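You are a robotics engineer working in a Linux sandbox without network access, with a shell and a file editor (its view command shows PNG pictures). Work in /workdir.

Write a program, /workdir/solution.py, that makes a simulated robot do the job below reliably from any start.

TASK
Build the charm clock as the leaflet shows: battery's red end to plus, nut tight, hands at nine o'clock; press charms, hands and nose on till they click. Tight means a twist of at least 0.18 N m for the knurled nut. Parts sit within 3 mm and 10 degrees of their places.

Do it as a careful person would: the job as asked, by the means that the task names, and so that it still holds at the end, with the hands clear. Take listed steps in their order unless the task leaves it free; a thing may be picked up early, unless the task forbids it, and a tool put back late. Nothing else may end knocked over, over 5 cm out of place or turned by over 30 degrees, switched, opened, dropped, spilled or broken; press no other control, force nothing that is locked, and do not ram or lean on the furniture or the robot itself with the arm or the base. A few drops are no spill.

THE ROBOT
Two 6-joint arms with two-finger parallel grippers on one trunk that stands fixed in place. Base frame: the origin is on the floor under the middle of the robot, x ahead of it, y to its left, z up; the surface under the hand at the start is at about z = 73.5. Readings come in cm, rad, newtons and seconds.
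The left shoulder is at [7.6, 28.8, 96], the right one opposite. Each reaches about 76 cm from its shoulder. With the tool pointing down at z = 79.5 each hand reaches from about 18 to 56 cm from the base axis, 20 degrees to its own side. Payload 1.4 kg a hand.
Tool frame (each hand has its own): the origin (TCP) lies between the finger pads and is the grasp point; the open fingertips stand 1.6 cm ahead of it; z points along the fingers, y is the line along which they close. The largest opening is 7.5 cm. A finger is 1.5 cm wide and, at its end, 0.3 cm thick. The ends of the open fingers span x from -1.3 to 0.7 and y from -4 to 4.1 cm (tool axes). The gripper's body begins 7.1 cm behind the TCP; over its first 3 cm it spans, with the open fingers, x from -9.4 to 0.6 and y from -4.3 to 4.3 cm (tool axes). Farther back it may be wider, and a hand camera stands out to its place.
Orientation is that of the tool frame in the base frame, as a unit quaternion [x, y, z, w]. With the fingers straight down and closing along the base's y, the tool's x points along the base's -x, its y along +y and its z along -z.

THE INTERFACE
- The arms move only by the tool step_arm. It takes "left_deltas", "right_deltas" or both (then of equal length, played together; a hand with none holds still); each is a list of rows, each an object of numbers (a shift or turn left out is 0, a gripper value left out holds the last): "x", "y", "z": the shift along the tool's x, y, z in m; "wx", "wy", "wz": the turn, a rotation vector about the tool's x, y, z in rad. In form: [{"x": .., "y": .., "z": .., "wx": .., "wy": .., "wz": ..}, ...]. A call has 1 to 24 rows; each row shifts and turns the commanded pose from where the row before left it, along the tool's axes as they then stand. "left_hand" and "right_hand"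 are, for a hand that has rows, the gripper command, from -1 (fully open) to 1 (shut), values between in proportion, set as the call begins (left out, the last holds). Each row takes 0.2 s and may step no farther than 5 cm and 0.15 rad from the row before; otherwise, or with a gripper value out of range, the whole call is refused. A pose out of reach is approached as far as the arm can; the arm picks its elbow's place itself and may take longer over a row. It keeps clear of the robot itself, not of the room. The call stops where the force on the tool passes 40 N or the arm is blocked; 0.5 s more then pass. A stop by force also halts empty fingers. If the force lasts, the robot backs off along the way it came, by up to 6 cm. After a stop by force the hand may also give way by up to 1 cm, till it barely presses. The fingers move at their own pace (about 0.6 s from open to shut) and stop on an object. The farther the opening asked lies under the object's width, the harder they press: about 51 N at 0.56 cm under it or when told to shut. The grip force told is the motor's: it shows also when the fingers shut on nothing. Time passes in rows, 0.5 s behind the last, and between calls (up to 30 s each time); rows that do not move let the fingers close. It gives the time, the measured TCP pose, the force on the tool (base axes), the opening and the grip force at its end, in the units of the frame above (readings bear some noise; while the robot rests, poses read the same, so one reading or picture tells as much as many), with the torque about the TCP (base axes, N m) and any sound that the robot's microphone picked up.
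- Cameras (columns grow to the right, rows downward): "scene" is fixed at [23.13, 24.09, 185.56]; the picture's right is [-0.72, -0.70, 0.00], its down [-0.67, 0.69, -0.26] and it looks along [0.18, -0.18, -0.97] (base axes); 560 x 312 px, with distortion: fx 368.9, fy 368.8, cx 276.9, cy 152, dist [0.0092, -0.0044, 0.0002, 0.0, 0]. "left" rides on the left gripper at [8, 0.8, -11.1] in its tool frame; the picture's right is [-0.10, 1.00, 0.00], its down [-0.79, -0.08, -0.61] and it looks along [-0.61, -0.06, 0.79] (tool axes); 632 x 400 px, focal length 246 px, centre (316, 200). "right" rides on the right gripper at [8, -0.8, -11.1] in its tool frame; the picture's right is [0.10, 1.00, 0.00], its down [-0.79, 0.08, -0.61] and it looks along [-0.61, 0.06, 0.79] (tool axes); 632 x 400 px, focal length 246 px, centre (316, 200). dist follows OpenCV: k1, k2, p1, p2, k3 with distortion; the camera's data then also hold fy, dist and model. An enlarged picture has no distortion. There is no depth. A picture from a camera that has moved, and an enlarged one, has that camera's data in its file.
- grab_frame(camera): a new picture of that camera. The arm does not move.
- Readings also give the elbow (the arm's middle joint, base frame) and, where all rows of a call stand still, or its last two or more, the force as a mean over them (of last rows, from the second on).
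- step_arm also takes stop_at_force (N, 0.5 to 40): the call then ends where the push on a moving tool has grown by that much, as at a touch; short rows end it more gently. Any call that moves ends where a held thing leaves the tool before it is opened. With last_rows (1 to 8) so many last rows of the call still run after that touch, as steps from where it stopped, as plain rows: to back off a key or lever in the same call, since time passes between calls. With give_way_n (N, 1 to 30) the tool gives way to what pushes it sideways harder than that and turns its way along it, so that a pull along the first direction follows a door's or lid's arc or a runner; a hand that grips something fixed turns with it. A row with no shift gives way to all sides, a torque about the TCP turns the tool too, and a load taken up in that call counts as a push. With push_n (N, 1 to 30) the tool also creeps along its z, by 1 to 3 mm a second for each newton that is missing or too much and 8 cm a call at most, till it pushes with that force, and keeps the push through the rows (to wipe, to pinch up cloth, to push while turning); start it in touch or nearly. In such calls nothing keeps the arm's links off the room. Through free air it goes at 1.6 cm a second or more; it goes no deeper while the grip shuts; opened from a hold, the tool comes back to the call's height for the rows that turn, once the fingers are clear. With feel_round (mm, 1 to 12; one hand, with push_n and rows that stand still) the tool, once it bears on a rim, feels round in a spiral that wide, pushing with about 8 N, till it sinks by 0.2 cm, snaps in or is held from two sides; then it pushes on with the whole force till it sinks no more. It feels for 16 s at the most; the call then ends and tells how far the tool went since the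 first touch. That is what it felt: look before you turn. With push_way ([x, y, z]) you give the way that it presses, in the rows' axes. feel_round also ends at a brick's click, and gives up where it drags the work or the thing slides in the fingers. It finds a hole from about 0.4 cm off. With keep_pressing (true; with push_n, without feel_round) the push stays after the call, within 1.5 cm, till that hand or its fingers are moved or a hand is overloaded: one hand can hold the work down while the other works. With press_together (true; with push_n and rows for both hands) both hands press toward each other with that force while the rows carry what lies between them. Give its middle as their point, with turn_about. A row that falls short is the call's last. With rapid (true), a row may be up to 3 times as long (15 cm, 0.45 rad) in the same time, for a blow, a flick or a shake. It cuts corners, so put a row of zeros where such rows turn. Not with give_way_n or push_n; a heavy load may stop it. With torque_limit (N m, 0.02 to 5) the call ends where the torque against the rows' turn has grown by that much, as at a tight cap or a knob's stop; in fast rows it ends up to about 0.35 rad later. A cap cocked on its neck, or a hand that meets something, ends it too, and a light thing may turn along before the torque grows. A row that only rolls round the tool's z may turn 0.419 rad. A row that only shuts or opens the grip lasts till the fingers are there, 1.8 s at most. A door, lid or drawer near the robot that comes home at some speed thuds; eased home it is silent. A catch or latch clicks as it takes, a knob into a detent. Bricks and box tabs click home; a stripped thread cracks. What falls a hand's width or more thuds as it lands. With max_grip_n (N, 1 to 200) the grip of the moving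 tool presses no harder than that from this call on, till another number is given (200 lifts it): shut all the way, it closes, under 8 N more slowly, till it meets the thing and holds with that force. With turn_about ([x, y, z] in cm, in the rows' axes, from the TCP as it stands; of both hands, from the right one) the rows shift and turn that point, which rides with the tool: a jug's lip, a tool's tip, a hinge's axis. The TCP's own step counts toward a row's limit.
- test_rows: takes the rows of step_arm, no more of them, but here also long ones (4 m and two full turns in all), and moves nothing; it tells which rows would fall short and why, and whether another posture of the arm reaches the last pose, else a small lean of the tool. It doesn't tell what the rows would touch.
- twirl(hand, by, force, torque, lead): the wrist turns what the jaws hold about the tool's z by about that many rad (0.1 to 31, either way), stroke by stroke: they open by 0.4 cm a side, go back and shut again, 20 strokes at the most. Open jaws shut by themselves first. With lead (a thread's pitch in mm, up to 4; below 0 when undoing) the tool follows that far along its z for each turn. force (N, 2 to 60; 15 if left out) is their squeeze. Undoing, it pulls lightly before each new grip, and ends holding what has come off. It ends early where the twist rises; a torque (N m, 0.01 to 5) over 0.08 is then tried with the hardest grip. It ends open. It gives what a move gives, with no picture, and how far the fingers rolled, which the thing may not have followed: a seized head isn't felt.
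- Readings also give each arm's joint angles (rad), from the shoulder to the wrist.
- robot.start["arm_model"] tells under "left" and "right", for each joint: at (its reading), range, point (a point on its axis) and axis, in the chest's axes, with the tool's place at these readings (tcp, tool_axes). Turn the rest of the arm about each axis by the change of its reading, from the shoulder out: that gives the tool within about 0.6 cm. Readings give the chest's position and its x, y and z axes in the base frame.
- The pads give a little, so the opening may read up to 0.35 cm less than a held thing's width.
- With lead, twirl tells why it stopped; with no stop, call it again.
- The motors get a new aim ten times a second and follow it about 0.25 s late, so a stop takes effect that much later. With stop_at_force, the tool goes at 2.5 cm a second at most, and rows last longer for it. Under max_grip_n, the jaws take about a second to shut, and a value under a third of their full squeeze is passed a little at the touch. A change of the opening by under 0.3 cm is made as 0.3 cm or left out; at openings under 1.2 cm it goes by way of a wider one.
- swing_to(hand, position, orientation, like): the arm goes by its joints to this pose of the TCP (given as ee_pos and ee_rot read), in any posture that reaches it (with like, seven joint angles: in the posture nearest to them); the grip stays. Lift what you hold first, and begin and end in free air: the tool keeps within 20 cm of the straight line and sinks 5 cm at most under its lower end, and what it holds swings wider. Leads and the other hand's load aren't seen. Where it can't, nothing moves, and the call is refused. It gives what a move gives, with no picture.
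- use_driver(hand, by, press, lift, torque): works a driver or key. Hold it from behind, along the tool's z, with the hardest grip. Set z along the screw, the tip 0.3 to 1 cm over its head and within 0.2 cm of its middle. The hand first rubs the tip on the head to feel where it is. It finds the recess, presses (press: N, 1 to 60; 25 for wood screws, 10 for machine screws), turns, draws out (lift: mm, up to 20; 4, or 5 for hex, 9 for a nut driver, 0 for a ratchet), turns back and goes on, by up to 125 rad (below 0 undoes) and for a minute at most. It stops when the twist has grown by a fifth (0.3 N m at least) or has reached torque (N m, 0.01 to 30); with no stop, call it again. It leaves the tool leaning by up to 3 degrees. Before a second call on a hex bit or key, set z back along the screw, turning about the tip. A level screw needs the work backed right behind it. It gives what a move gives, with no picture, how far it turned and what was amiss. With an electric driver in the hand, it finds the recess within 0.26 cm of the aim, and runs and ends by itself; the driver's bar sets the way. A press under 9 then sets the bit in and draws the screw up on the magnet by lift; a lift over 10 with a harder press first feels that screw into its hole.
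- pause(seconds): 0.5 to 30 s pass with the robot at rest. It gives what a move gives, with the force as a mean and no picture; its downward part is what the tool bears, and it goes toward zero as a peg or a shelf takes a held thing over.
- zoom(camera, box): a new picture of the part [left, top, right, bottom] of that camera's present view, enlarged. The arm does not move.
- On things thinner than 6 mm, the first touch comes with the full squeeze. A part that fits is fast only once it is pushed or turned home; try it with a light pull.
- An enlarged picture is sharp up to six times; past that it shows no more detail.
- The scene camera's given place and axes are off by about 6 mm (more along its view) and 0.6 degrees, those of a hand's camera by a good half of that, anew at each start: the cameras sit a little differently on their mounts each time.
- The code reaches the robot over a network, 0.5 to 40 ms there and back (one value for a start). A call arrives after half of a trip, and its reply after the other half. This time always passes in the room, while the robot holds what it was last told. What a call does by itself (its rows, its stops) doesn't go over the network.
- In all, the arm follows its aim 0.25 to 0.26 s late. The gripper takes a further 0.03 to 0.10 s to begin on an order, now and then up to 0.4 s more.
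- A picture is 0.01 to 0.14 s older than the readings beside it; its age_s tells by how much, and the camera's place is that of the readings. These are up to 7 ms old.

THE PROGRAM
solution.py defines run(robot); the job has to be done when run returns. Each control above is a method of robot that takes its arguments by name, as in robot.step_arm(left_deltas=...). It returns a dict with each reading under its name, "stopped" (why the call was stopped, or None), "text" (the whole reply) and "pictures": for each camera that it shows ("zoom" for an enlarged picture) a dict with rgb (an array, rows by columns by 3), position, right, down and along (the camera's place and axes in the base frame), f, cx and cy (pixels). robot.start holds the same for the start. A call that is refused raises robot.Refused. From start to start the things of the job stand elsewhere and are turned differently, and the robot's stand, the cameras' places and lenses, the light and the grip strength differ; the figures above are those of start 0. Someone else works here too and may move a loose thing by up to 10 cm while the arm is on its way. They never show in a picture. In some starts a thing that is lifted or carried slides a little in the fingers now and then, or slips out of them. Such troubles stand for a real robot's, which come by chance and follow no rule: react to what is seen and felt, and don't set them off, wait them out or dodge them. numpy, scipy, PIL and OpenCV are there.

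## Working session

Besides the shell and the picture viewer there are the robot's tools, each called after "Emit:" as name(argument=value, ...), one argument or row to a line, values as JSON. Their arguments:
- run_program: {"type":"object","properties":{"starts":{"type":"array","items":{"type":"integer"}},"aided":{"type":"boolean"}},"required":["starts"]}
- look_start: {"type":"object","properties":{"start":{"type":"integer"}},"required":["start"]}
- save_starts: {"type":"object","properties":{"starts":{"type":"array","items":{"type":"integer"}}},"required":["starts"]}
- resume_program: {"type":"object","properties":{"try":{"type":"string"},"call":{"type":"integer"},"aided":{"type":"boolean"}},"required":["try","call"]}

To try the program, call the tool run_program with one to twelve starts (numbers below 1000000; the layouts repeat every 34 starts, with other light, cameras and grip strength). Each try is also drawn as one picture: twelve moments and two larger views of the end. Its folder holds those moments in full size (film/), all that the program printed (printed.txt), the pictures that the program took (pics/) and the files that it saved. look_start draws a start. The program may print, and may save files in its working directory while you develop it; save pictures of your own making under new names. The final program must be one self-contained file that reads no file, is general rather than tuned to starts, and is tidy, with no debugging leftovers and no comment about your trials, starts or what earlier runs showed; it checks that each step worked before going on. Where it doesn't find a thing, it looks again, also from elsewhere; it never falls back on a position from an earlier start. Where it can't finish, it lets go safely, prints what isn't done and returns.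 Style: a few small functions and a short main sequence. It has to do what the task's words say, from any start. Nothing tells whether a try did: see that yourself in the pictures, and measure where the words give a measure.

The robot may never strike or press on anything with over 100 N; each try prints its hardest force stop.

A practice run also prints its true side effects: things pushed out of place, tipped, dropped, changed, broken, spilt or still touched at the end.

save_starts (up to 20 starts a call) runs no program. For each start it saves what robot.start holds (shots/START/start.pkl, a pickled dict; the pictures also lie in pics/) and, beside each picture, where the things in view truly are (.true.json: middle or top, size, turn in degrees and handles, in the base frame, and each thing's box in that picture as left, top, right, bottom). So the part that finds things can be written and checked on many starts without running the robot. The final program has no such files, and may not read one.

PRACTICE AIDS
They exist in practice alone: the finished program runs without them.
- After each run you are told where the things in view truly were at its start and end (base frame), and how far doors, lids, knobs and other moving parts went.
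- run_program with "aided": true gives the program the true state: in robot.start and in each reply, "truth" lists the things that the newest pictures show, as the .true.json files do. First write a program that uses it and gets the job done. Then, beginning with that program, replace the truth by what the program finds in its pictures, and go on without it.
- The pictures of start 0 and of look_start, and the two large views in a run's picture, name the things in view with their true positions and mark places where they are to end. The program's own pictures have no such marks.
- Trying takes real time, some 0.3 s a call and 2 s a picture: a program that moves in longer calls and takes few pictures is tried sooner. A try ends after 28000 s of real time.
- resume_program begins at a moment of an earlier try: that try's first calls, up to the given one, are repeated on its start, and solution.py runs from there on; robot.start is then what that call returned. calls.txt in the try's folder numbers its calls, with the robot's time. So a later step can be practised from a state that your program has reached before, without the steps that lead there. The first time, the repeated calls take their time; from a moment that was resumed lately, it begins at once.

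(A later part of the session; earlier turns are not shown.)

```bash
cd /workdir; cat src/d_arm.py src/e_calibrate.py src/f_bench.py
```

```text
# ---------------------------------------------------------------- the arms

SHOULDERS = {'left': shift(6, 30, 96), 'right': shift(6, -30, 96)}
UPPER_ARM, FOREARM, FOREARM_BEND, WRIST = 26.4, np.hypot(24.5, 6), np.arctan2(6, 24.5), 7.4
FLANGE = turn(1, np.pi) @ shift(4.4, 0, 16.63)
LOWEST = np.array([-2.0, -1.5, FOREARM_BEND + 0.15, -1.5, -1.45, -2.0])
HIGHEST = np.array([2.0, 2.0, 2.9, 1.5, 1.45, 2.0])
FRICTION_LAG, LOADED_LAG = np.array([7, 4, 6, 6, 6.5, 6]) / 1000, np.array([0, 9, 0, 0, 0, 0]) / 1000
BACKLASH = np.array([2.7, 0, 0, 0, 1, 0.5]) / 1000
STIFFNESS = np.array([80, 80, 80, 10, 10, 10]) * 100
WIDE_OPEN, FINGERTIP, PAD = 7.5, 1.6, np.array([-0.05, 0, 1.25])
HOVER, CRUISE = 4.0, TABLE + 11


def forward(shoulder, joints):
    """The tool's pose(s) for six joint angles."""
    q = np.moveaxis(joints, -1, 0)
    return (shoulder @ turn(2, q[0]) @ shift(2) @ turn(1, q[1]) @ shift(z=UPPER_ARM) @ turn(1, q[2])
            @ shift(-6, 0, 24.5) @ turn(1, q[3]) @ shift(z=WRIST) @ turn(1, -np.pi) @ turn(0, q[4]) @ turn(2, q[5]) @ FLANGE)


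def inverse(shoulder, pose, least_bend=0.0):
    """The joint angles for the tool's pose(s). Where that is too far, the arm stretches toward it."""
    wrist = inv(shoulder) @ pose @ inv(FLANGE)
    swing = np.arctan2(wrist[..., 1, 3], wrist[..., 0, 3])
    m = turn(2, -swing) @ wrist
    dip = np.pi + np.arctan2(m[..., 0, 2], m[..., 2, 2])
    out, up = m[..., 0, 3] - 2 - WRIST * np.sin(dip), m[..., 2, 3] - WRIST * np.cos(dip)
    cosine = (out ** 2 + up ** 2 - UPPER_ARM ** 2 - FOREARM ** 2) / (2 * UPPER_ARM * FOREARM)
    bend = np.arccos(np.clip(cosine, -1, np.cos(least_bend)))
    lift = np.arctan2(out, up) - np.arctan2(FOREARM * np.sin(bend), UPPER_ARM + FOREARM * np.cos(bend))
    return np.stack([swing, lift, bend + FOREARM_BEND, dip - lift - bend - FOREARM_BEND,
                     np.arcsin(np.clip(-m[..., 1, 2], -1, 1)), np.arctan2(m[..., 1, 0], m[..., 1, 1])], -1)


def pointing(heading, pitch):
    """The tool's turn: fingers down, leaning forward by pitch, the camera looking along heading."""
    return turn(2, heading) @ turn(1, np.pi - np.asarray(pitch))


def hand_points(opening):
    """Points on the fingers, the gripper's body and its camera, in the tool frame."""
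    points = [block(7.2, 10.2, -2.2, 2.2, -12.4), block(7.2, 8.7, -2.2, 2.2, -10.2), block(-9.4, 1, -5, 5, -7.1)]
    for z in (1.6, 1.4, 1.0, 0.5, 0, -1, -2, -3, -4, -5.2):
        back, front, thick = (np.interp(-z, -FINGER[:, 0], column) for column in FINGER.T[1:])
        points += [[(x, side * (opening / 2 + y), z) for x in np.linspace(back, front, 5) for y in (0, thick) for side in (-1, 1)]]
    return np.vstack(points)


def as_rows(poses):
    steps = [untwist(inv(a) @ b) * [0.01, 0.01, 0.01, 1, 1, 1] for a, b in zip(poses, poses[1:])]
    return [dict(zip(('x', 'y', 'z', 'wx', 'wy', 'wz'), map(float, step))) for step in steps]


class Arm:
    """One arm with its camera. Its joints and poses are the true ones: the readings, corrected by the calibration."""

    def __init__(self, robot, side):
        self.robot, self.side, self.shoulder = robot, side, SHOULDERS[side]
        self.offsets, self.sag, self.reading = np.zeros(6), np.zeros(2), None
        self.lag = self.load = np.zeros(6)
        self.clicked = False
        self.note(robot.start)
        data = robot.start['pictures'][side]
        self.given_lens = self.lens = inv(self.pose) @ camera_pose(data)
        self.focal, self.centre, self.size = data['f'], (data['cx'], data['cy']), np.array(data['rgb'].shape[1::-1])

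    def note(self, reply):
        pose = shift(*reply[self.side + '_ee_pos'])
        pose[:3, :3] = Rotation.from_quat(reply[self.side + '_ee_rot']).as_matrix()
        motors = inverse(SHOULDERS[self.side], pose)
        self.reading = motors if self.reading is None else np.clip(self.reading, motors - BACKLASH, motors + BACKLASH)
        self.opening, self.torque, self.reply = reply[self.side + '_width'], reply[self.side + '_wrist_torque'][2], reply
        self.clicked |= any(sound in str(reply.get('heard')) for sound in ('snap', 'click'))

    def errors(self, joints):
        """What the true joint angles have more than the readings."""
        errors = np.zeros_like(joints) + self.offsets
        errors[..., 1] += self.sag[0] * (np.sin(joints[..., 1]) - 0.5)
        errors[..., 3] += self.sag[1] * np.sin(joints[..., 1:4].sum(-1))
        return errors

    @property
    def joints(self):
        return self.reading + self.errors(self.reading)

    @property
    def pose(self):
        return forward(self.shoulder, self.joints)

    def margin(self, poses):
        """How far (rad) the joints stay from their limits at the pose(s); below 0 it is out of reach."""
        joints = inverse(self.shoulder, poses)
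        reading = joints - self.errors(joints)
        return np.minimum(np.minimum(reading, joints) - LOWEST, HIGHEST - reading).min(-1)

    def send(self, rows, opening=None, **options):
        if opening is not None:
            options[self.side + '_hand'] = float(np.clip(1 - 2 * opening / WIDE_OPEN, -1, 1))
        self.note(self.robot.step_arm(**{self.side + '_deltas': rows}, **options))
        if self.reply['stopped'] or 'now the measured' in self.reply['text']:
            self.lag = self.load = np.zeros(6)
        log('step', self, rows=rows, options=options)  # DBG
        return self.reply['stopped']

    def give(self, joints, push):
        """How far the aims must lie past these angles for the soft joints to press the fingers straight down."""
        steps = forward(self.shoulder, joints + 1e-4 * np.eye(6)) - forward(self.shoulder, joints)
        return -push * (steps @ np.r_[PAD, 1])[:, 2] / 1e-4 / STIFFNESS

    def follow(self, path, push=None, stride=4.0, rest=1, least=1, **options):
        """Goes through a list of joint angles. The last aim leads by as much as friction will hold each joint back.

        With push (N, 0 too) the hand expects to bear on something, and presses down with that force.
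        """
        path = np.vstack([self.reading, np.clip(path - self.errors(np.array(path)), LOWEST, HIGHEST)])
        last = path[-1] - path[-2]
        way, far = np.sign(last), abs(last) > 0.015
        friction = FRICTION_LAG + LOADED_LAG * abs(np.sin(path[-1, 1]))
        slack = friction - self.lag * way
        loads = [self.load] + [self.give(joints, push or 0) for joints in path[1:]]
        aims = path + self.lag + loads
        aims[-1] += way * np.where(far, slack, np.maximum(slack, 0.001) * np.clip(abs(last) / 0.002, 0, 1) ** 2)
        rows = []
        for a, b in zip(aims, aims[1:]):
            poses = forward(self.shoulder, np.linspace(a, b, 9))
            length = sum(max(norm(six[:3]) / stride, norm(six[3:]) / 0.12) for six in map(untwist, inv(poses[:-1]) @ poses[1:]))
            rows += as_rows(forward(self.shoulder, np.linspace(a, b, max(int(length) + 1, least) + 1)))
        rows += [{'x': 0}] * rest
        for first in range(0, len(rows), 24):
            if self.send(rows[first:first + 24], **options):
                return self.reply['stopped']
        self.load, self.lag = loads[-1], aims[-1] - loads[-1] - self.reading
        if push is None:
            self.lag = np.where(far, friction * way, np.clip(self.lag, -2.5 * friction, 2.5 * friction))
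        return None

    def press(self, push):
        """Presses down with a force from where the hand is."""
        self.follow([self.joints], push, stride=0.8, rest=2)

    def relax(self):
        """Takes back the aims' lead, so that nothing jumps when the fingers move."""
        aims = np.linspace(self.reading + self.lag + self.load, self.reading, 4)
        self.send(as_rows(forward(self.shoulder, aims)))
        self.lag = self.load = np.zeros(6)

    def line(self, pose):
        """Joint angles along the straight way from here to a pose."""
        start = self.pose
        way = untwist(inv(start) @ pose)
        count = int(max(norm(way[:3]) / 2, norm(way[3:]) / 0.1)) + 1
        return [inverse(self.shoulder, start @ twist(way * (k + 1) / count), 0.2) for k in range(count)]

    def go(self, path, **options):
        if path and self.follow(path, **options):
            raise Trouble(f'the {self.side} arm met something: {self.reply["stopped"]}')

    def move(self, pose, **options):
        self.go(self.line(pose), **options)

    def lift(self, height=HOVER):
        self.move(shift(z=height) @ self.pose, least=2, rest=2)

    def come_down(self, pose, **options):
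        """Goes to a pose from just above it, so that friction holds the joints back in a known way."""
        self.move(shift(z=1.0) @ pose, least=3, **options)
        self.move(pose, least=4, rest=3)

    def miss(self, pose):
        """How far the finger pads are from where they would be at that pose."""
        return (self.pose - pose)[:3] @ np.r_[PAD, 1]

    def raised(self, joints, height):
        """The posture nearest to this one in which no part of the hand is below that height."""
        for _ in range(4):
            pose = forward(self.shoulder, joints)
            missing = height - carry(pose, hand_points(WIDE_OPEN))[:, 2].min()
            if missing > 0.05:
                joints = inverse(self.shoulder, shift(z=missing) @ pose, 0.35)
                joints = np.clip(joints - self.offsets, LOWEST, HIGHEST) + self.offsets
        return joints

    def travel(self, pose, **options):
        """Goes up, across above everything on the table, and down to a pose."""
        heights = np.linspace(TABLE, CRUISE, 4)[1:]
        start, goal = self.joints, inverse(self.shoulder, pose, 0.3)
        up, down = ([self.raised(joints, height) for height in heights] for joints in (start, goal))
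        across = [self.raised(joints, CRUISE) for joints in np.linspace(up[-1], down[-1], 6)[1:-1]]
        path = [start] + up + across + down[::-1] + [goal]
        self.go([b for a, b in zip(path, path[1:]) if norm(a - b) > 1e-3], rest=2, **options)

    def park(self):
        outward = np.sign(self.shoulder[1, 3])
        pose = shift(20, 52 * outward, 98) @ pointing(outward, 0)
        if apart(self.pose, pose) > 3:
            self.travel(pose)

    def grip(self, opening, **options):
        self.send([{'x': 0}] * 3, opening, **options)

    def shut(self):
        """Shuts the fingers gently, so that nothing is flicked away, and then squeezes."""
        self.relax()
        self.grip(0, max_grip_n=6)
        self.grip(0, max_grip_n=200)

    def wait(self):
        self.send([{'x': 0}] * 4)

    def look(self, points=None, box=None):
        """A picture, enlarged to take in these points or that box."""
        camera = self.pose @ self.lens
        if points is not None:
            pixels = Picture(np.zeros((8, 8, 3)), self.focal, self.centre, camera).project(points)
            box = np.clip([pixels.min(0), pixels.max(0)], 0, self.size).ravel()
        if box is None:
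            data = self.robot.grab_frame(camera=self.side)['pictures'][self.side]
        else:
            half = self.size / 2 * np.clip(np.max(np.subtract(box[2:], box[:2]) / self.size), 1 / 5, 0.99)
            middle = np.clip(np.add(box[2:], box[:2]) / 2, half, self.size - half)
            data = self.robot.zoom(camera=self.side, box=[*map(float, middle - half), *map(float, middle + half)])['pictures']['zoom']
        log('pic', self, data=data)  # DBG
        return Picture(data['rgb'], data['f'], (data['cx'], data['cy']), camera, moved(finger_model(self.opening), self.pose))


# ---------------------------------------------------------------- calibration

def viewpoints(arm, place, count):
    """Well spread poses from which the hand camera sees a place clear of the fingers."""
    outward = np.arctan2(*(place - arm.shoulder[:3, 3])[1::-1])
    for distances in ((24, 29), (24, 29, 35, 42)):
        grid = np.meshgrid(outward + np.linspace(-1.5, 1.5, 11), np.linspace(-0.3, 0.75, 8), (-0.25, 0, 0.25), distances)
        heading, pitch, roll, distance = (axis.ravel() for axis in grid)
        poses = pointing(heading, pitch) @ turn(0, roll)
        sight = carry(arm.lens, distance[:, None] * [0, -0.3, 0.95])
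        poses[:, :3, 3] = place - (poses[:, :3, :3] @ sight[..., None])[..., 0]
        hand = carry(poses, hand_points(WIDE_OPEN))
        poses = poses[(arm.margin(poses) > 0.08) & (hand[..., 2].min(1) > CRUISE + 1) & (hand[..., 0].min(1) > 20)]
        if len(poses) > 35:
            break
    joints, chosen = inverse(arm.shoulder, poses) * [1, 1, 1, 1.5, 1.5, 0.7], [arm.joints]
    for _ in range(min(count, len(poses))):
        index = norm(joints[:, None] - chosen, axis=2).min(1).argmax() if len(chosen) > 1 else norm(joints - joints.mean(0), axis=1).argmin()
        chosen.append(joints[index])
        yield poses[index]


def around(thing, margin):
    """Points that enclose a thing with a margin."""
    points = points_of(thing.model)
    low, high = points.min(0), points.max(0)
    return carry(thing.pose, prism(oval(*(high - low)[:2] / 2 + margin, *(high + low)[:2] / 2), low[2], high[2]))


def find_large(picture, name, yaws=None, level=0.0):
    """The base or the dial in a picture whose camera pose may be some degrees off."""
    even, mat, view = against_mat(picture)
    fits = [identify(picture, even, view, name, place + [0, 0, level], 5, (3, 3, 3, 0.1, 0.1, 0.2), 1.2, yaws)
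            for place, area, _ in blobs(picture, even, mat, view) if 120 < area < 900]
    log_text('large', name, [round(thing.share, 2) for thing in fits])  # DBG
    return max((thing for thing in fits if thing.share > 0.72), key=lambda thing: thing.score, default=None)


# What is calibrated, as usual value and spread: joint offsets, sag, the shoulder's mount, the camera's mount.
USUAL = np.r_[np.zeros(6), 0.009, 0.01, 0, 0, -0.5, 0, -0.01, np.zeros(6)]
SPREAD = np.r_[0.01, 0.015, 0.015, 0.07, 0.04, 0.04, 0.005, 0.005, 3, 3, 0.6, 0.008, 0.008, [0.3] * 3, [0.006] * 3]


def adjust(arm, sightings, base, first):
    """Fits an arm's errors to its sightings of the base and of its own fingers. The first arm also places the base."""
    readings, bases, fingers = map(np.array, zip(*sightings))
    start, ahead = base.pose, np.array([0, 0.7, 1.3, 1.14, 0, 0])

    def misfit(values):
        own = USUAL + SPREAD * values[3:]
        arm.offsets, arm.sag, arm.lens = own[:6], own[6:8], twist(own[13:]) @ arm.given_lens
        arm.shoulder = SHOULDERS[arm.side] @ twist(np.r_[own[8:13], 0])
        base.pose = flat(*start[:2, 3] + values[:2] * first, TABLE, yaw_of(start) + values[2] * first)
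        seen = inv(base.pose) @ forward(arm.shoulder, readings + arm.errors(readings)) @ arm.lens @ bases
        return np.r_[np.ravel(untwist(seen) / [0.07, 0.07, 0.06, 0.003, 0.003, 0.003]),
                     np.ravel(untwist(arm.lens @ fingers) / [0.08, 0.04, 0.08, 0.02, 0.02, 0.01]),
                     (forward(arm.shoulder, ahead + arm.errors(ahead)) - forward(SHOULDERS[arm.side], ahead))[:2, 3] / 0.8,
                     values[:3] / 10, values[3:]]

    fit = least_squares(misfit, np.zeros(3 + len(USUAL)))
    fit = least_squares(misfit, fit.x, loss='soft_l1', f_scale=2)
    misfit(fit.x)
    log_text('cal', len(sightings), np.sqrt(np.mean(fit.fun[:-24] ** 2)), base.pose[:2, 3], np.degrees(arm.offsets), fit.x[9:])  # DBG


def calibrate(arm, base, first):
    """Calibrates an arm from several views of the base."""
    sightings = []
    for pose in viewpoints(arm, base.pose[:3, 3], 14):
        arm.travel(pose)
        arm.grip(WIDE_OPEN)
        tag('cal')  # DBG
        picture = arm.look(np.vstack([around(base, 1.5 if len(sightings) > 1 else 5), carry(arm.pose, block(0, 0, -4.5, 4.5, -1, 2))]))
        if len(sightings) > 1:
            seen = Thing('base', *refine(picture, base.model, base.pose, (1, 1, 1, 0.04, 0.04, 0.04), 1.2))
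        else:
            seen = find_large(picture, 'base', yaw_of(base.pose) + np.array([-0.1, 0, 0.1]))
        fingers, share = refine(picture, finger_model(arm.opening), arm.pose, [0.3] * 3 + [0.006] * 3, 0.6, before=[])
        log_text('seen', seen and seen.share, share)  # DBG
        if seen and seen.share > 0.68 and share > 0.4:
            sightings.append((arm.reading, *inv(picture.camera) @ [seen.pose, fingers]))
            adjust(arm, sightings, base, first)
        if len(sightings) == 8:
            break
    if len(sightings) < 4:
        raise Trouble(f'the {arm.side} arm could not be calibrated')


# ---------------------------------------------------------------- what lies where

def lookouts(side):
    """Poses from which an arm's camera covers its half of the table, from ever more sides."""
    for y, heading in ((22, 0), (6, -0.5), (38, 0.5)):
        for x, z, pitch in ((42, 97, 0), (29, 98, -0.25), (52, 95, 0.3)):
            yield shift(x, y * side, z) @ pointing(heading * side, pitch)


class Bench:
    """The two arms, and what is known of the things on the table."""

    def __init__(self, robot):
        self.arms = [Arm(robot, 'left'), Arm(robot, 'right')]
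        self.base, self.load, self.loose, self.fitted, self.tried = None, None, [], [], []

    def use(self, arm):
        for other in self.arms:
            if other is not arm:
                other.park()

    def set_up(self):
        """Finds the base, calibrates both arms on it and looks the table over."""
        for arm, side in zip(self.arms, (1, -1)):
            self.use(arm)
            self.base = self.base or self.find_base(arm)
            calibrate(arm, self.base, side == 1)
            for pose in list(lookouts(side))[:3]:
                self.scan(arm, pose, [name for name in KINDS if name != 'base'])

    def find_base(self, arm):
        for pose in lookouts(1):
            arm.travel(pose)
            tag('find')  # DBG
            base = find_large(arm.look(), 'base')
            if base:
                return base
        raise Trouble('the base is not to be seen')

    def scan(self, arm, pose, names):
        self.use(arm)
        arm.travel(pose, opening=WIDE_OPEN)
        tag('tile')  # DBG
        if 'dial' in names and not self.known('dial'):
            self.loose += filter(None, [find_large(arm.look(), 'dial')])
        width, height = arm.size / 2
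        for left in (0, width / 2, width):
            self.notice(arm.look(box=[left, 0, left + width, height]), set(names) - {'dial'})

    def notice(self, picture, names):
        for thing in spot(picture, sorted(names)):
            rivals = [other for other in self.loose if thing.overlaps(other)]
            if all(thing.score > other.score for other in rivals):
                self.loose = [other for other in self.loose if other not in rivals] + [thing]

    def look_around(self, arm, place, name):
        """Looks for a thing that is not where it was: at once from here, then from above that place."""
        self.notice(arm.look(), [name])
        for pose in list(viewpoints(arm, np.r_[place[:2], TABLE], 2)):
            arm.travel(pose, opening=WIDE_OPEN)
            tag('around')  # DBG
            if name == 'dial':
                self.loose += filter(None, [None if self.known(name) else find_large(arm.look(), name)])
            else:
                self.notice(arm.look(place + prism(oval(13), 0)), [name])

    def look_on_clock(self, arm, name):
        """Looks for a thing that may have fallen on the clock."""
        place = next(step.place for step in STEPS if step.name == name)
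        level = DIAL_SEAT + DIAL_FACE if self.fitted[1:] else BASE_TOP
        places = np.vstack([prism(oval(7.5, count=9), level), [[0, 0, max(level, DIAL_SEAT)], place[:3, 3]]])
        for pose in list(viewpoints(arm, self.base.pose[:3, 3], 3)):
            arm.travel(pose, opening=WIDE_OPEN)
            self.locate(arm, reach=1.2)
            tag('onclock')  # DBG
            picture, clock = arm.look(around(self.base, 4)), moved(self.clock(), self.base.pose)
            even, _, view = against_mat(picture)
            even = erased(picture, even, clock)
            fits = [identify(picture, even, view, name, place, 3.5, LEANING, 0.3, behind=clock) for place in carry(self.base.pose, places)]
            fitted = [Thing(thing.name, self.base.pose @ thing.pose) for thing in self.fitted if thing.name == name]
            best = max(fits, key=lambda fit: fit.score * (not any(map(fit.overlaps, fitted + self.known(name)))))
            log_text('on clock', name, best.share, best.likeness, (inv(self.base.pose) @ best.pose)[:3, 3], np.degrees(lean_of(best.pose)))  # DBG
            if best.share > 0.55 and best.score > 0.8:
                return self.loose.append(best)

    def known(self, name):
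        return sorted((thing for thing in self.loose if thing.name == name), key=lambda thing: -thing.score)

    def find(self, name):
        """The loose things of a name. If none is known, the arms search the table."""
        for poses in zip(lookouts(1), lookouts(-1)):
            for arm, pose in zip(self.arms[::-1], poses[::-1]):
                if not self.known(name) and arm.margin(pose) > 0:
                    self.scan(arm, pose, [name])
        if not self.known(name):
            raise Trouble(f'no {name} is to be seen')
        return self.known(name)

    def bears(self, thing):
        """Whether a loose thing lies on the clock."""
        return thing.pose[2, 3] > TABLE + 0.7 and apart(thing.pose, self.base.pose) < 11 + thing.radius

    def surroundings(self, thing):
        """What shows behind a loose thing, and how far it may lie from where it was seen."""
        return (moved(self.clock(), self.base.pose), LEANING) if self.bears(thing) else ((), LYING)

    def confirm(self, arm, thing):
        """Looks at a loose thing from close by and corrects its pose. Tells whether it is still there."""
        tag('hover')  # DBG
        picture, (behind, spread) = arm.look(around(thing, 2)), self.surroundings(thing)
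        even, _, view = against_mat(picture)
        place, reach = np.r_[thing.middle[:2], thing.pose[2, 3] if behind else TABLE], 0.6 if behind or thing.radius > 9 else 0.25
        matched = identify(picture, erased(picture, even, behind), view, thing.name, place, 2, spread, reach, behind=behind)
        refitted = Thing(thing.name, *refine(picture, thing.model, thing.pose, spread, 2 * reach, behind))
        seen = max(matched, refitted, key=lambda fit: fit.share + 0.1 * (fit is matched))
        log_text('hover', thing.name, matched.share, matched.likeness, refitted.share, (seen.middle - thing.middle), np.degrees(wrap(yaw_of(seen.pose) - yaw_of(thing.pose))), 'z', seen.pose[2, 3] - TABLE)  # DBG
        if seen.share < 0.4:
            return False
        thing.pose = min(seen.turns(), key=lambda pose: norm(pose[:3, :3] - thing.pose[:3, :3]))
        return True

    def clock(self):
        """A model of the clock as far as it is built. What may sit a little off its place is not traced."""
        names = [thing.name for thing in self.fitted]
        layers = [] if 'dial' in names else list(self.base.model)
        for thing in self.fitted[names.index('dial') if 'dial' in names else 0:]:
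            layers += [layer._replace(traced=layer.traced and thing.name == 'dial') for layer in thing.layers]
        stacked = [points_of(thing.layers)[:, 2].max() for thing in self.fitted if not thing.pose[:2, 3].any()]
        return layers + (shaft_model(max(stacked)) if stacked else [])

    def locate(self, arm, before=(), reach=0.6):
        """Corrects the clock's pose from where the hand is, as the base may slide. Tells whether it was seen."""
        prior = flat(*self.base.pose[:2, 3], TABLE, yaw_of(self.base.pose))
        for widen in (1, 2.5):
            tag('clock')  # DBG
            picture = arm.look(around(self.base, 1.5))
            pose, share = refine(picture, self.clock(), prior, (0.6, 0.6, 0.25, 0.01, 0.01, 0.06), reach * widen,
                                 before=[*before, *picture.fingers], start=self.base.pose)
            log_text('clock', share, untwist(inv(self.base.pose) @ pose) * [1, 1, 1, 57.3, 57.3, 57.3], 'z', pose[2, 3] - TABLE)  # DBG
            if share > 0.5:
                self.base.pose = pose
                return True
            arm.wait()
        return False

    def find_clock(self, arm):
        """Looks for the clock from high above, wherever it may have got to."""
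        mounted = any(thing.name == 'dial' for thing in self.fitted)
        self.use(arm)
        for pose in list(viewpoints(arm, self.base.pose[:3, 3], 4)):
            arm.travel(pose, opening=WIDE_OPEN)
            if self.locate(arm, reach=1.2):
                return
            seen = find_large(arm.look(), 'dial' if mounted else 'base', level=DIAL_SEAT * mounted)
            if seen:
                self.base.pose = flat(*seen.pose[:2, 3], TABLE, yaw_of(seen.pose))
                if self.locate(arm, reach=1.5):
                    return
        raise Trouble('the clock is not to be seen')

    def relief(self, without, additions=()):
        lying = [layer for thing in self.loose if thing is not without for layer in thing.layers]
        return Relief(moved([*self.clock(), *additions], self.base.pose), lying)


class Relief:
    """A map of how high things stand, and a second one that leaves a wide berth round the clock."""
    CELL, CORNER, SHAPE = 0.2, np.array([0, -80]), (450, 800)
    BEAM_FRONT, BEAM_LOW, BEAM_TOP = 17.2, 78.7, 86.5

    def __init__(self, clock, others):
        clock, others = self.draw(clock), self.draw(others)
        self.heights = cv2.dilate(np.maximum(clock, others), np.ones((3, 3), np.uint8))
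        self.berth = cv2.dilate(clock + (clock > TABLE), cv2.getStructuringElement(cv2.MORPH_ELLIPSE, (9, 9)))

    def draw(self, layers):
        heights = np.full(self.SHAPE, TABLE, np.float32)
        for piece in sorted((piece for layer in layers for piece in layer.pieces), key=lambda piece: piece[:, 2].max()):
            cv2.fillConvexPoly(heights, cv2.convexHull(np.array(self.cells(piece)[::-1]).T.copy()), float(piece[:, 2].max()))
        return heights

    def cells(self, points):
        cells = np.clip(np.round((points[..., :2] - self.CORNER) / self.CELL), 0, np.subtract(self.SHAPE, 1))
        return tuple(np.moveaxis(cells.astype(np.int32), -1, 0))

    def blocked(self, points, heights):
        """For each set of points: the share that lies below a map, or in the beam that carries the arms."""
        beam = (points[..., 0] < self.BEAM_FRONT) & (points[..., 2] > self.BEAM_LOW)
        return (points[..., 2] < np.maximum(heights[self.cells(points)] + 0.1, self.BEAM_TOP * beam)).mean(-1)

    def free_spots(self, radius):
        """Places on the mat, within easy reach, that have nothing standing within that radius."""
        room = ndimage.distance_transform_edt(self.heights <= TABLE) * self.CELL
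        places = np.array([(x, y, TABLE) for x in range(24, 54, 2) for y in range(-36, 46, 2)])
        rooms, spots = room[self.cells(places)], []
        for index in np.argsort(-np.minimum(rooms, radius + 3) + 0.01 * norm(places[:, :2] - [32, 5], axis=1)):
            if rooms[index] > radius and all(norm(places[index] - spot) > 7 for spot in spots):
                spots.append(places[index])
        return spots[:12]
```

```bash
cd /workdir; cat src/g_plan.py src/h_handle.py src/i_fit.py src/j_main.py
```

```text
# ---------------------------------------------------------------- choosing a hold

# A hold: the tool's pose in the part's frame, the part's width between the jaws, a cost, and whether it serves for fitting.
Hold = namedtuple('Hold', 'tool width cost exact')
# A move: with which arm and hold to take a thing, where to bring it, and whether that is its place on the clock.
Move = namedtuple('Move', 'cost thing arm hold stop final')
DETOUR, CRAMPED = 1.0, 20


def tool_on(grip, pitch):
    """The tool's pose in a part's frame for a grip."""
    tool = pointing(grip.heading, pitch)
    height = grip.tip - carry(tool, hand_points(0))[:, 2].min()
    return shift(*[grip.x, grip.y] - carry(tool, PAD)[:2], height) @ tool


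def holds_on(name, tried=()):
    """All holds on a kind of part. Those near one that was tried before cost more."""
    holds = []
    for pitch in np.radians([*range(-42, 50, 6), 51, 54]):
        for grip in KINDS[name].grips:
            tool = tool_on(grip, pitch)
            repeats = sum(norm((tool - other.tool)[:3, :3]) < 0.5 for other in tried)
            holds.append(Hold(tool, grip.width, grip.cost + 3 * (pitch - 0.05) ** 2 + 0.5 * max(repeats - 1, 0), grip.cost < 3))
    return holds


def sight_lines(arm, tools):
    """Points between the camera, as it hovers over each of these poses, and the near side of what lies there."""
    near, camera = carry(tools, [[1.3, -1, 1], [1.3, 1, 1]]), carry(tools, [arm.lens[:3, 3]]) + [0, 0, HOVER]
    return np.concatenate([near + share * (camera - near) for share in np.linspace(0.15, 0.9, 12)], axis=1)


def strain(arm, poses, holds, relief, gap):
    """For each pose of a part and each hold: how awkward that is for an arm; infinite where it cannot be done.

    The gap is what the fingers need to open. With a wide one the part is on the table, and the clock must be well away.
    """
    tools = np.reshape(poses, (-1, 1, 4, 4)) @ np.array([hold.tool for hold in holds])
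    margin = np.minimum(arm.margin(tools), arm.margin(shift(z=HOVER) @ tools))
    result = np.where(margin > 0.03, 5 * np.maximum(0.25 - margin, 0), np.inf)
    for index, hold in enumerate(holds):
        able = np.flatnonzero(result[:, index] < np.inf)
        if len(able):
            narrow, wide = (carry(tools[able, index], hand_points(hold.width + room)) for room in (gap, gap + 0.8))
            cost = 0.5 * (relief.blocked(wide, relief.heights) > 0)
            if gap > 0.5:
                share = relief.blocked(wide, relief.berth) + relief.blocked(sight_lines(arm, tools[able, index]), relief.heights)
                cost += CRAMPED * ((share > 0) + 3 * share)
            result[able, index] += np.where(relief.blocked(narrow, relief.heights) > 0, np.inf, cost)
    return result


def best_holds(arm, poses, holds, relief, gap):
    """The cheapest holds for a part in any of its equal poses: cost, hold and pose of each."""
    costs = strain(arm, poses, holds, relief, gap) + [hold.cost for hold in holds]
    return [(costs[:, index].min(), holds[index], poses[costs[:, index].argmin()])
            for index in np.argsort(costs.min(0)) if costs[:, index].min() < np.inf]


def route(bench, thing, goal, direct=True):
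    """The cheapest next move toward the goal.

    Where no single hold suits both ends, the thing is first set down on a free spot, turned to suit the next hold.
    """
    relief, room, holds = bench.relief(thing), bench.relief(thing, FINISHED), holds_on(thing.name, bench.tried)
    exact = [hold for hold in holds if hold.exact]
    picks = {arm: best_holds(arm, [thing.pose], holds, relief, 1.0) for arm in bench.arms}
    fits = {arm: best_holds(arm, Thing(thing.name, goal).turns(), exact, relief, 0.4) for arm in bench.arms}
    moves = [Move(cost + other, thing, arm, hold, pose, True) for arm in bench.arms for cost, hold, _ in picks[arm]
             for other, same, pose in fits[arm] if direct and same is hold]
    stops = [flat(*spot, yaw) for spot in room.free_spots(thing.radius + 1.5) for yaw in np.radians(np.arange(0, 360, 15))]
    if stops and min((move.cost for move in moves), default=np.inf) > DETOUR:
        onward = np.full(len(stops), np.inf)
        for arm in bench.arms:
            if fits[arm]:
                costs, chosen, _ = zip(*fits[arm][:20])
                onward = np.minimum(onward, (strain(arm, stops, chosen, room, 1.0) + costs + [hold.cost for hold in chosen]).min(1))
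        for arm in bench.arms:
            if picks[arm]:
                costs, chosen, _ = zip(*picks[arm][:30])
                total = 0.5 * (strain(arm, stops, chosen, relief, 1.0) + costs) + onward[:, None] + DETOUR
                total += 0.005 * np.array([[apart(stop, thing.pose)] for stop in stops])
                stop, index = np.unravel_index(total.argmin(), total.shape)
                moves.append(Move(total.min(), thing, arm, chosen[index], stops[stop], False))
    return min(moves, key=lambda move: move.cost, default=Move(np.inf, thing, *[None] * 4))


def hemmed_in(bench, thing):
    """Whether the finished clock would keep both hands from a thing, or hide it from their cameras."""
    relief, holds = bench.relief(thing, FINISHED), holds_on(thing.name)
    return all(cost > CRAMPED for arm in bench.arms for cost, _, _ in best_holds(arm, [thing.pose], holds, relief, 1.4))


# ---------------------------------------------------------------- picking up and putting down

class Load:
    """A thing between an arm's fingers, with its pose in the tool frame."""

    def __init__(self, arm, thing, grasp):
        self.arm, self.thing, self.grasp = arm, thing, grasp

    @property
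    def pose(self):
        return self.arm.pose @ self.grasp

    @property
    def layers(self):
        return moved(self.thing.model, self.pose)

    @property
    def gone(self):
        return self.arm.opening < 0.6

    @property
    def tips(self):
        """The fingertips' height above the thing's underside."""
        return carry(inv(self.grasp), hand_points(0))[:, 2].min()

    def tool_at(self, pose, above=0.0):
        return shift(z=above) @ pose @ inv(self.grasp)

    def height(self, pose):
        return self.pose[2, 3] - pose[2, 3]

    def check(self, behind=()):
        """Looks at how the thing sits in the fingers, where it may have turned or slid."""
        if self.gone:
            raise Trouble(f'the {self.thing.name} slipped out')
        tag('held')  # DBG
        prior, model = self.pose, self.thing.model
        picture = self.arm.look(around(Thing(self.thing.name, prior), 0.7))
        fits = [refine(picture, model, prior, (0.3, 0.3, 0.15, 0.015, 0.015, 0.15), 0.4, behind)]
        if fits[0][1] < 0.55:
            fits += [refine(picture, model, prior @ turn(2, yaw), (0.4, 0.4, 0.25, 0.06, 0.06, 0.2), 0.6, behind) for yaw in (-0.3, 0, 0.3)]
        pose, share = max(fits, key=lambda fit: fit[1] + 0.1 * (fit is fits[0]))
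        log_text('held', self.thing.name, [round(fit[1], 2) for fit in fits], untwist(inv(prior) @ pose) * [1, 1, 1, 57.3, 57.3, 57.3], self.arm.opening)  # DBG
        if share > 0.25:
            self.grasp = inv(self.arm.pose) @ pose
        return share > 0.25

    def let_go(self, gap):
        self.arm.relax()
        self.arm.grip(min(self.arm.opening + gap, WIDE_OPEN))
        self.arm.lift()

    def put_down(self, stop):
        self.arm.travel(self.tool_at(stop, 1.2))
        self.check()
        self.arm.follow(self.arm.line(self.tool_at(stop, -0.15)), least=4)
        self.thing.pose = flat(*self.pose[:2, 3], TABLE, yaw_of(self.pose))
        log_text('put', self.pose[:3, 3] - stop[:3, 3], self.arm.reply[self.arm.side + '_contact_force'])  # DBG
        self.let_go(1.3)


def take_hold(bench, arm, thing, hold):
    """Brings the open fingers round a thing until a picture shows them well placed, and shuts them.

    Returns None if the thing is not held as planned.
    """
    opening, aim = min(hold.width + 1.4, WIDE_OPEN), np.zeros(3)
    behind, spread = bench.surroundings(thing)
    for attempt in range(7):
        arm.come_down(shift(*aim) @ thing.pose @ hold.tool, opening=opening)
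        aim -= 0.4 * np.clip(arm.miss(thing.pose @ hold.tool), -0.3, 0.3)
        tag('round')  # DBG
        pose, share = refine(arm.look(around(thing, 0.8)), thing.model, thing.pose, np.divide(spread, 2), 0.4, behind)
        log_text('   round', share, 'by reading', arm.miss(thing.pose @ hold.tool), 'seen', arm.miss(pose @ hold.tool))  # DBG
        if share > 0.35:
            thing.pose = pose
        miss = norm(arm.miss(thing.pose @ hold.tool) / [0.5, 0.5, 0.14 + 0.015 * attempt])
        if miss < 1:
            break
        arm.lift()
        if miss > 5 or attempt == 6:
            return None
    grasp = inv(arm.pose) @ thing.pose
    load = Load(arm, thing, shift(y=inv(hold.tool)[1, 3] - grasp[1, 3]) @ grasp)
    arm.shut()
    log_text('gripped', arm.opening, hold.width, arm.miss(thing.pose @ hold.tool), arm.reply[arm.side + '_grip_force'])  # DBG
    if not load.gone and (not hold.exact or abs(arm.opening + 0.1 - hold.width) < 0.45):
        load.check(behind)
        log_text('   grasp error', (inv(load.grasp) - hold.tool)[:3] @ np.r_[PAD, 1], 'tips', load.tips)  # DBG
        if not hold.exact or load.tips > KINDS[thing.name].least_tip:
            return load
    return load.let_go(opening - arm.opening)


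def pick_up(bench, move):
    """Takes a thing off the table. Returns None if it has to be looked at again first."""
    thing, arm, hold = move.thing, move.arm, move.hold
    bench.tried.append(hold)
    bench.use(arm)
    arm.travel(shift(z=HOVER) @ thing.pose @ hold.tool, opening=min(hold.width + 2, WIDE_OPEN))
    before = thing.pose
    if not bench.confirm(arm, thing):
        bench.loose.remove(thing)
        bench.look_around(arm, before[:3, 3], thing.name)
        return None
    if norm(untwist(inv(before) @ thing.pose) * [1, 1, 1, 0, 0, 5]) > 1.5:
        return None
    bench.load = take_hold(bench, arm, thing, hold)
    if bench.load:
        arm.lift()
    return bench.load


def next_move(bench, things, goal, direct=True):
    move = min((route(bench, thing, goal, direct) for thing in things), key=lambda move: move.cost - move.thing.score)
    if move.arm: log_text('route', move.thing.name, move.thing.pose[:2, 3], move.cost, move.arm.side, 'final' if move.final else move.stop[:2, 3], 'pitch', np.degrees(np.arcsin(-move.hold.tool[2, 0])), 'width', move.hold.width)  # DBG
    return move if move.cost < np.inf else None


def fetch(bench, step):
    """Takes up a step's part in a hold that suits its place. Returns the load and that place, turned to suit."""
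    for _ in range(10):
        things = bench.find(step.name)
        move = next_move(bench, things, bench.base.pose @ step.place)
        if not move:
            bench.loose = [thing for thing in bench.loose if thing not in things]
            raise Trouble(f'the {step.name} is out of reach')
        load = pick_up(bench, move)
        if load and move.final:
            return load, inv(bench.base.pose) @ move.stop
        if load:
            load.put_down(move.stop)
            bench.load = None
    raise Trouble(f'the {step.name} could not be taken up')


def bring_near(bench, step):
    """Moves the step's parts that would be hard to get at beside the finished clock."""
    for _ in range(6):
        things = [thing for thing in bench.known(step.name) if hemmed_in(bench, thing)]
        move = things and next_move(bench, things, bench.base.pose @ step.place, direct=False)
        if not move:
            return
        load = pick_up(bench, move)
        if load:
            load.put_down(move.stop)
            bench.load = None


def set_aside(bench):
    """Raises the hands, and sets down on a free spot what one of them still holds."""
    for arm in bench.arms:
        if arm.pose[2, 3] < CRUISE:
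            arm.relax()
            arm.follow(arm.line(shift(z=CRUISE + 2 - arm.pose[2, 3]) @ arm.pose), least=3)
    load = bench.load
    if load and not load.gone:
        relief = bench.relief(load.thing, FINISHED)
        stops = [flat(*spot, yaw_of(load.pose) + yaw) for spot in relief.free_spots(load.thing.radius + 1.5) for yaw in (0, -0.8, 0.8)]
        choices = best_holds(load.arm, stops, [Hold(inv(load.grasp), load.arm.opening, 0, False)], relief, 1.0)
        load.put_down(choices[0][2] if choices else load.thing.pose)
        bench.load = None


def recover(bench):
    """After a mishap: frees the hands, looks for what has slipped, and finds the clock anew."""
    set_aside(bench)
    load, bench.load = bench.load, None
    if load:
        name, place, count = load.thing.name, load.pose[:3, 3], len(bench.known(load.thing.name))
        bench.loose.remove(load.thing)
        bench.look_around(load.arm, place, name)
        if len(bench.known(name)) < count and name != 'dial':
            bench.look_on_clock(load.arm, name)
    if not any(map(bench.bears, bench.known('dial'))):
        bench.find_clock(bench.arms[0])


# ---------------------------------------------------------------- fitting the parts

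PRESSES, NUT_PUSH, TIGHT = (8, 16, 22), 7, 0.36


def lower(load, goal, step):
    """Lowers a load in short moves, each aimed anew, until it is down or blocked."""
    arm = load.arm
    arm.move(load.tool_at(goal, step.entry + 0.4), least=4)
    report('near', load, goal)  # DBG
    stalls = 0
    for _ in range(16):
        height = load.height(goal)
        arm.follow(arm.line(load.tool_at(goal, max(height - 0.7, step.rest - 0.35))), 0, least=5)
        report('down', load, goal)  # DBG
        stalls = stalls + 1 if load.height(goal) > height - 0.2 else 0
        if load.gone or load.height(goal) < step.rest + 0.1 or stalls == 2:
            return


def press_home(arm):
    """Presses harder and harder until it clicks. Tells whether it did."""
    for push in PRESSES:
        if not arm.clicked:
            arm.press(push)
            log_text('   press', push, arm.reply[arm.side + '_contact_force'], arm.clicked)  # DBG
    return arm.clicked


def seat(bench, load, place, step):
    """Brings a load down on its place and presses it home. Where it does not go in, it is lifted and aimed anew.

    The dial hides the shaft from the camera, so its aim goes round the expected place instead.
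    """
    arm, blind, aim = load.arm, step.name == 'dial', np.zeros(2)
    arm.travel(load.tool_at(bench.base.pose @ place, step.entry + 1.5))
    for attempt in range(9):
        if not blind and not bench.locate(arm, load.layers):
            raise Trouble('the clock has moved')
        load.check(moved(bench.clock(), bench.base.pose))
        if load.tips < KINDS[step.name].least_tip - 0.02 * max(6 - attempt, 0):
            raise Trouble(f'the {step.name} has slid too deep between the fingers')
        arm.clicked = False
        lower(load, shift(*aim) @ bench.base.pose @ place, step)
        arm.press(3)
        report('touch', load, bench.base.pose @ place)  # DBG
        if not blind:
            bench.locate(arm, load.layers)
        miss = (load.pose - bench.base.pose @ place)[:3, 3]
        log_text('   MISS', step.name, arm.side, 'aim', aim * 10, 'miss', miss * 10, 'tips', load.tips)  # DBG
        entered = not load.gone and miss[2] < step.rest + 0.5 and norm(miss[:2]) < step.slack
        seated = arm.clicked or entered and (not step.clicks or press_home(arm))
        arm.press(0)
        if seated:
            return
        arm.lift(max(step.entry - miss[2], 0) + 4.5)
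        arm.move(load.tool_at(bench.base.pose @ place, max(step.entry, miss[2]) + 1.5), least=2, rest=2)
        aim = oval(0.3, count=7)[3 * attempt % 7] * (attempt > 0) if blind else aim - 0.5 * np.clip(miss[:2], -0.2, 0.2)
    raise Trouble(f'the {step.name} does not go on')


def nut_strokes(bench):
    """The arm with the best stroke round the shaft, and its tool's poses relative to the nut's seat."""
    axis, choices = bench.base.pose @ shift(z=DIAL_SEAT + MUZZLE_TOP), []
    for arm in bench.arms:
        outward = np.arctan2(*(axis - arm.shoulder)[1::-1, 3])
        for pitch in np.arange(0.1, 0.7, 0.05):
            tools = np.array([tool_on(Grip(heading, 0, 0, 0, 0.3, 0), pitch) for heading in outward + np.arange(2, -2, -0.06)])
            able = arm.margin(shift(*axis[:3, 3]) @ tools) > 0.1
            runs, _ = ndimage.label(able)
            tools = tools[able & (runs == np.bincount(runs[able], minlength=1).argmax())]
            choices.append((min(len(tools), 45) - 40 * pitch + 20 * (len(tools) > 12), arm, tools))
    return max(choices, key=lambda choice: choice[0])[1:]


def screw(arm, tools, slow):
    """Turns the gripped nut through these poses, leaning on it so that the clock stays put.

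    Once the twist has grown it goes on in a few short steps. Returns how many of these are left, or None when the nut is tight.
    """
    done = 0
    while done < len(tools) - 1 and arm.opening > 2:
        part = tools[done + 1:done + (2 if slow else 22)]
        stopped = arm.follow(list(inverse(arm.shoulder, part)), NUT_PUSH, rest=2 if slow else 0, least=3 if slow else 1,
                             **({} if slow else {'torque_limit': 0.12}))
        log_text('screw', slow, arm.torque, (arm.pose @ np.r_[PAD, 1] - tools[0] @ np.r_[PAD, 1])[:3], np.degrees(yaw_of(arm.pose @ turn(1, np.pi))), arm.opening, arm.reply[arm.side + '_contact_force'][2], stopped and stopped[:60])  # DBG
        if slow and arm.torque > TIGHT:
            return None
        slow = 3 if stopped or arm.torque > 0.13 else max(slow - 1, 0)
        done = max(done + 1, norm(tools[:, :3, :3] - arm.pose[:3, :3], axis=(1, 2)).argmin())
    return slow


def nut_gap(bench, arm):
    """How far the camera sees the nut above its seat."""
    if not bench.locate(arm, reach=1.2):
        raise Trouble('the clock has moved')
    dial, nut = (Thing(thing.name, bench.base.pose @ thing.pose) for thing in bench.fitted[1:3])
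    tag('nut')  # DBG
    picture = arm.look(around(nut, 1.5))
    pose, _ = refine(picture, nut.model, nut.pose, (0.05, 0.05, 0.5, 0.005, 0.005, 0.01), 0.4, dial.layers,
                     moved(shaft_model(5.9), bench.base.pose) + picture.fingers)
    log_text('nut gap', (pose - nut.pose)[2, 3], _)  # DBG
    return (pose - nut.pose)[2, 3]


def tighten(bench):
    """Screws the nut down stroke by stroke until the twist shows that it is tight."""
    arm, tools = nut_strokes(bench)
    bench.use(arm)
    slow = 0
    for stroke in range(1500 // len(tools)):
        axis = shift(*carry(bench.base.pose, [0, 0, DIAL_SEAT + MUZZLE_TOP]))
        if stroke:
            back = norm(tools[:, :3, :3] - arm.pose[:3, :3], axis=(1, 2)).argmin()
            arm.follow(list(inverse(arm.shoulder, shift(z=1.2) @ axis @ tools[back::-1][::-2][::-1])))
        else:
            arm.travel(shift(z=1.2) @ axis @ tools[0], opening=4.2)
        if not bench.locate(arm, reach=1.2):
            raise Trouble('the clock has moved')
        axis = shift(*carry(bench.base.pose, [0, 0, DIAL_SEAT + MUZZLE_TOP]))
        for _ in range(3):
            arm.come_down(axis @ tools[0])
            if norm(arm.miss(axis @ tools[0]) / [0.5, 0.5, 0.3]) < 1:
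                break
        arm.grip(0)
        if abs(arm.opening - 2.45) < 0.25:
            level = shift(z=(arm.pose - axis @ tools[0])[2, 3])
            log_text('nut grip', arm.opening, (arm.pose - axis @ tools[0])[:3, 3])  # DBG
            arm.press(NUT_PUSH)
            slow = screw(arm, level @ axis @ tools, slow)
        arm.relax()
        arm.grip(4.2)
        if slow is None:
            arm.lift()
            if nut_gap(bench, arm) > 0.25:
                raise Trouble('the nut has stuck above its seat')
            return
    raise Trouble('the nut does not get tight')


def fit(bench, step):
    """Does one step of the leaflet."""
    load, place = fetch(bench, step)
    seat(bench, load, place, step)
    bench.load = None
    bench.loose.remove(load.thing)
    bench.fitted.append(Thing(step.name, place))
    load.let_go(0.8)
    bench.locate(load.arm, reach=1.2)
    tag('after'); load.arm.look(around(Thing(step.name, bench.base.pose @ place), 1))  # DBG
    log_text('truth', [(t['centre'], t['foot_top_z'], t['yaw'], t['tilt']) for t in load.arm.robot.last.get('truth', []) if step.name in t['name'] and norm(t['centre'][:2] - (bench.base.pose @ place)[:2, 3]) < 4], (bench.base.pose @ place)[:3, 3], np.degrees(yaw_of(bench.base.pose @ place)))  # DBG


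# ---------------------------------------------------------------- the job

def persist(bench, action, *arguments):
    """Does something, and after a mishap sorts things out and tries again."""
    bench.tried = []
    for attempt in range(6):
        try:
            if attempt:
                recover(bench)
            return action(bench, *arguments)
        except Trouble as trouble:
            log_text('TROUBLE', trouble)  # DBG
            if attempt == 5:
                raise


def build(bench):
    if not bench.base:  # DBG
        prepare(bench); snap(bench, 'near')  # DBG
    for step in STEPS[len(bench.fitted):]:
        log_text('STEP', len(bench.fitted), step.name)  # DBG
        persist(bench, fit, step)
        if step.name == 'nut':
            persist(bench, tighten)
        snap(bench, step.name)  # DBG
    log_text('DONE'); print('DONE')  # DBG


def prepare(bench):
    bench.set_up()
    snap(bench, 'setup'); log_text('LOOSE', sorted(t.name for t in bench.loose))  # DBG
    for step in STEPS[2:]:
        persist(bench, bring_near, step)


def withdraw(bench):
    """Lets go of what is held and takes both hands out of the way."""
    set_aside(bench)
    for arm in bench.arms:
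        arm.park()
```

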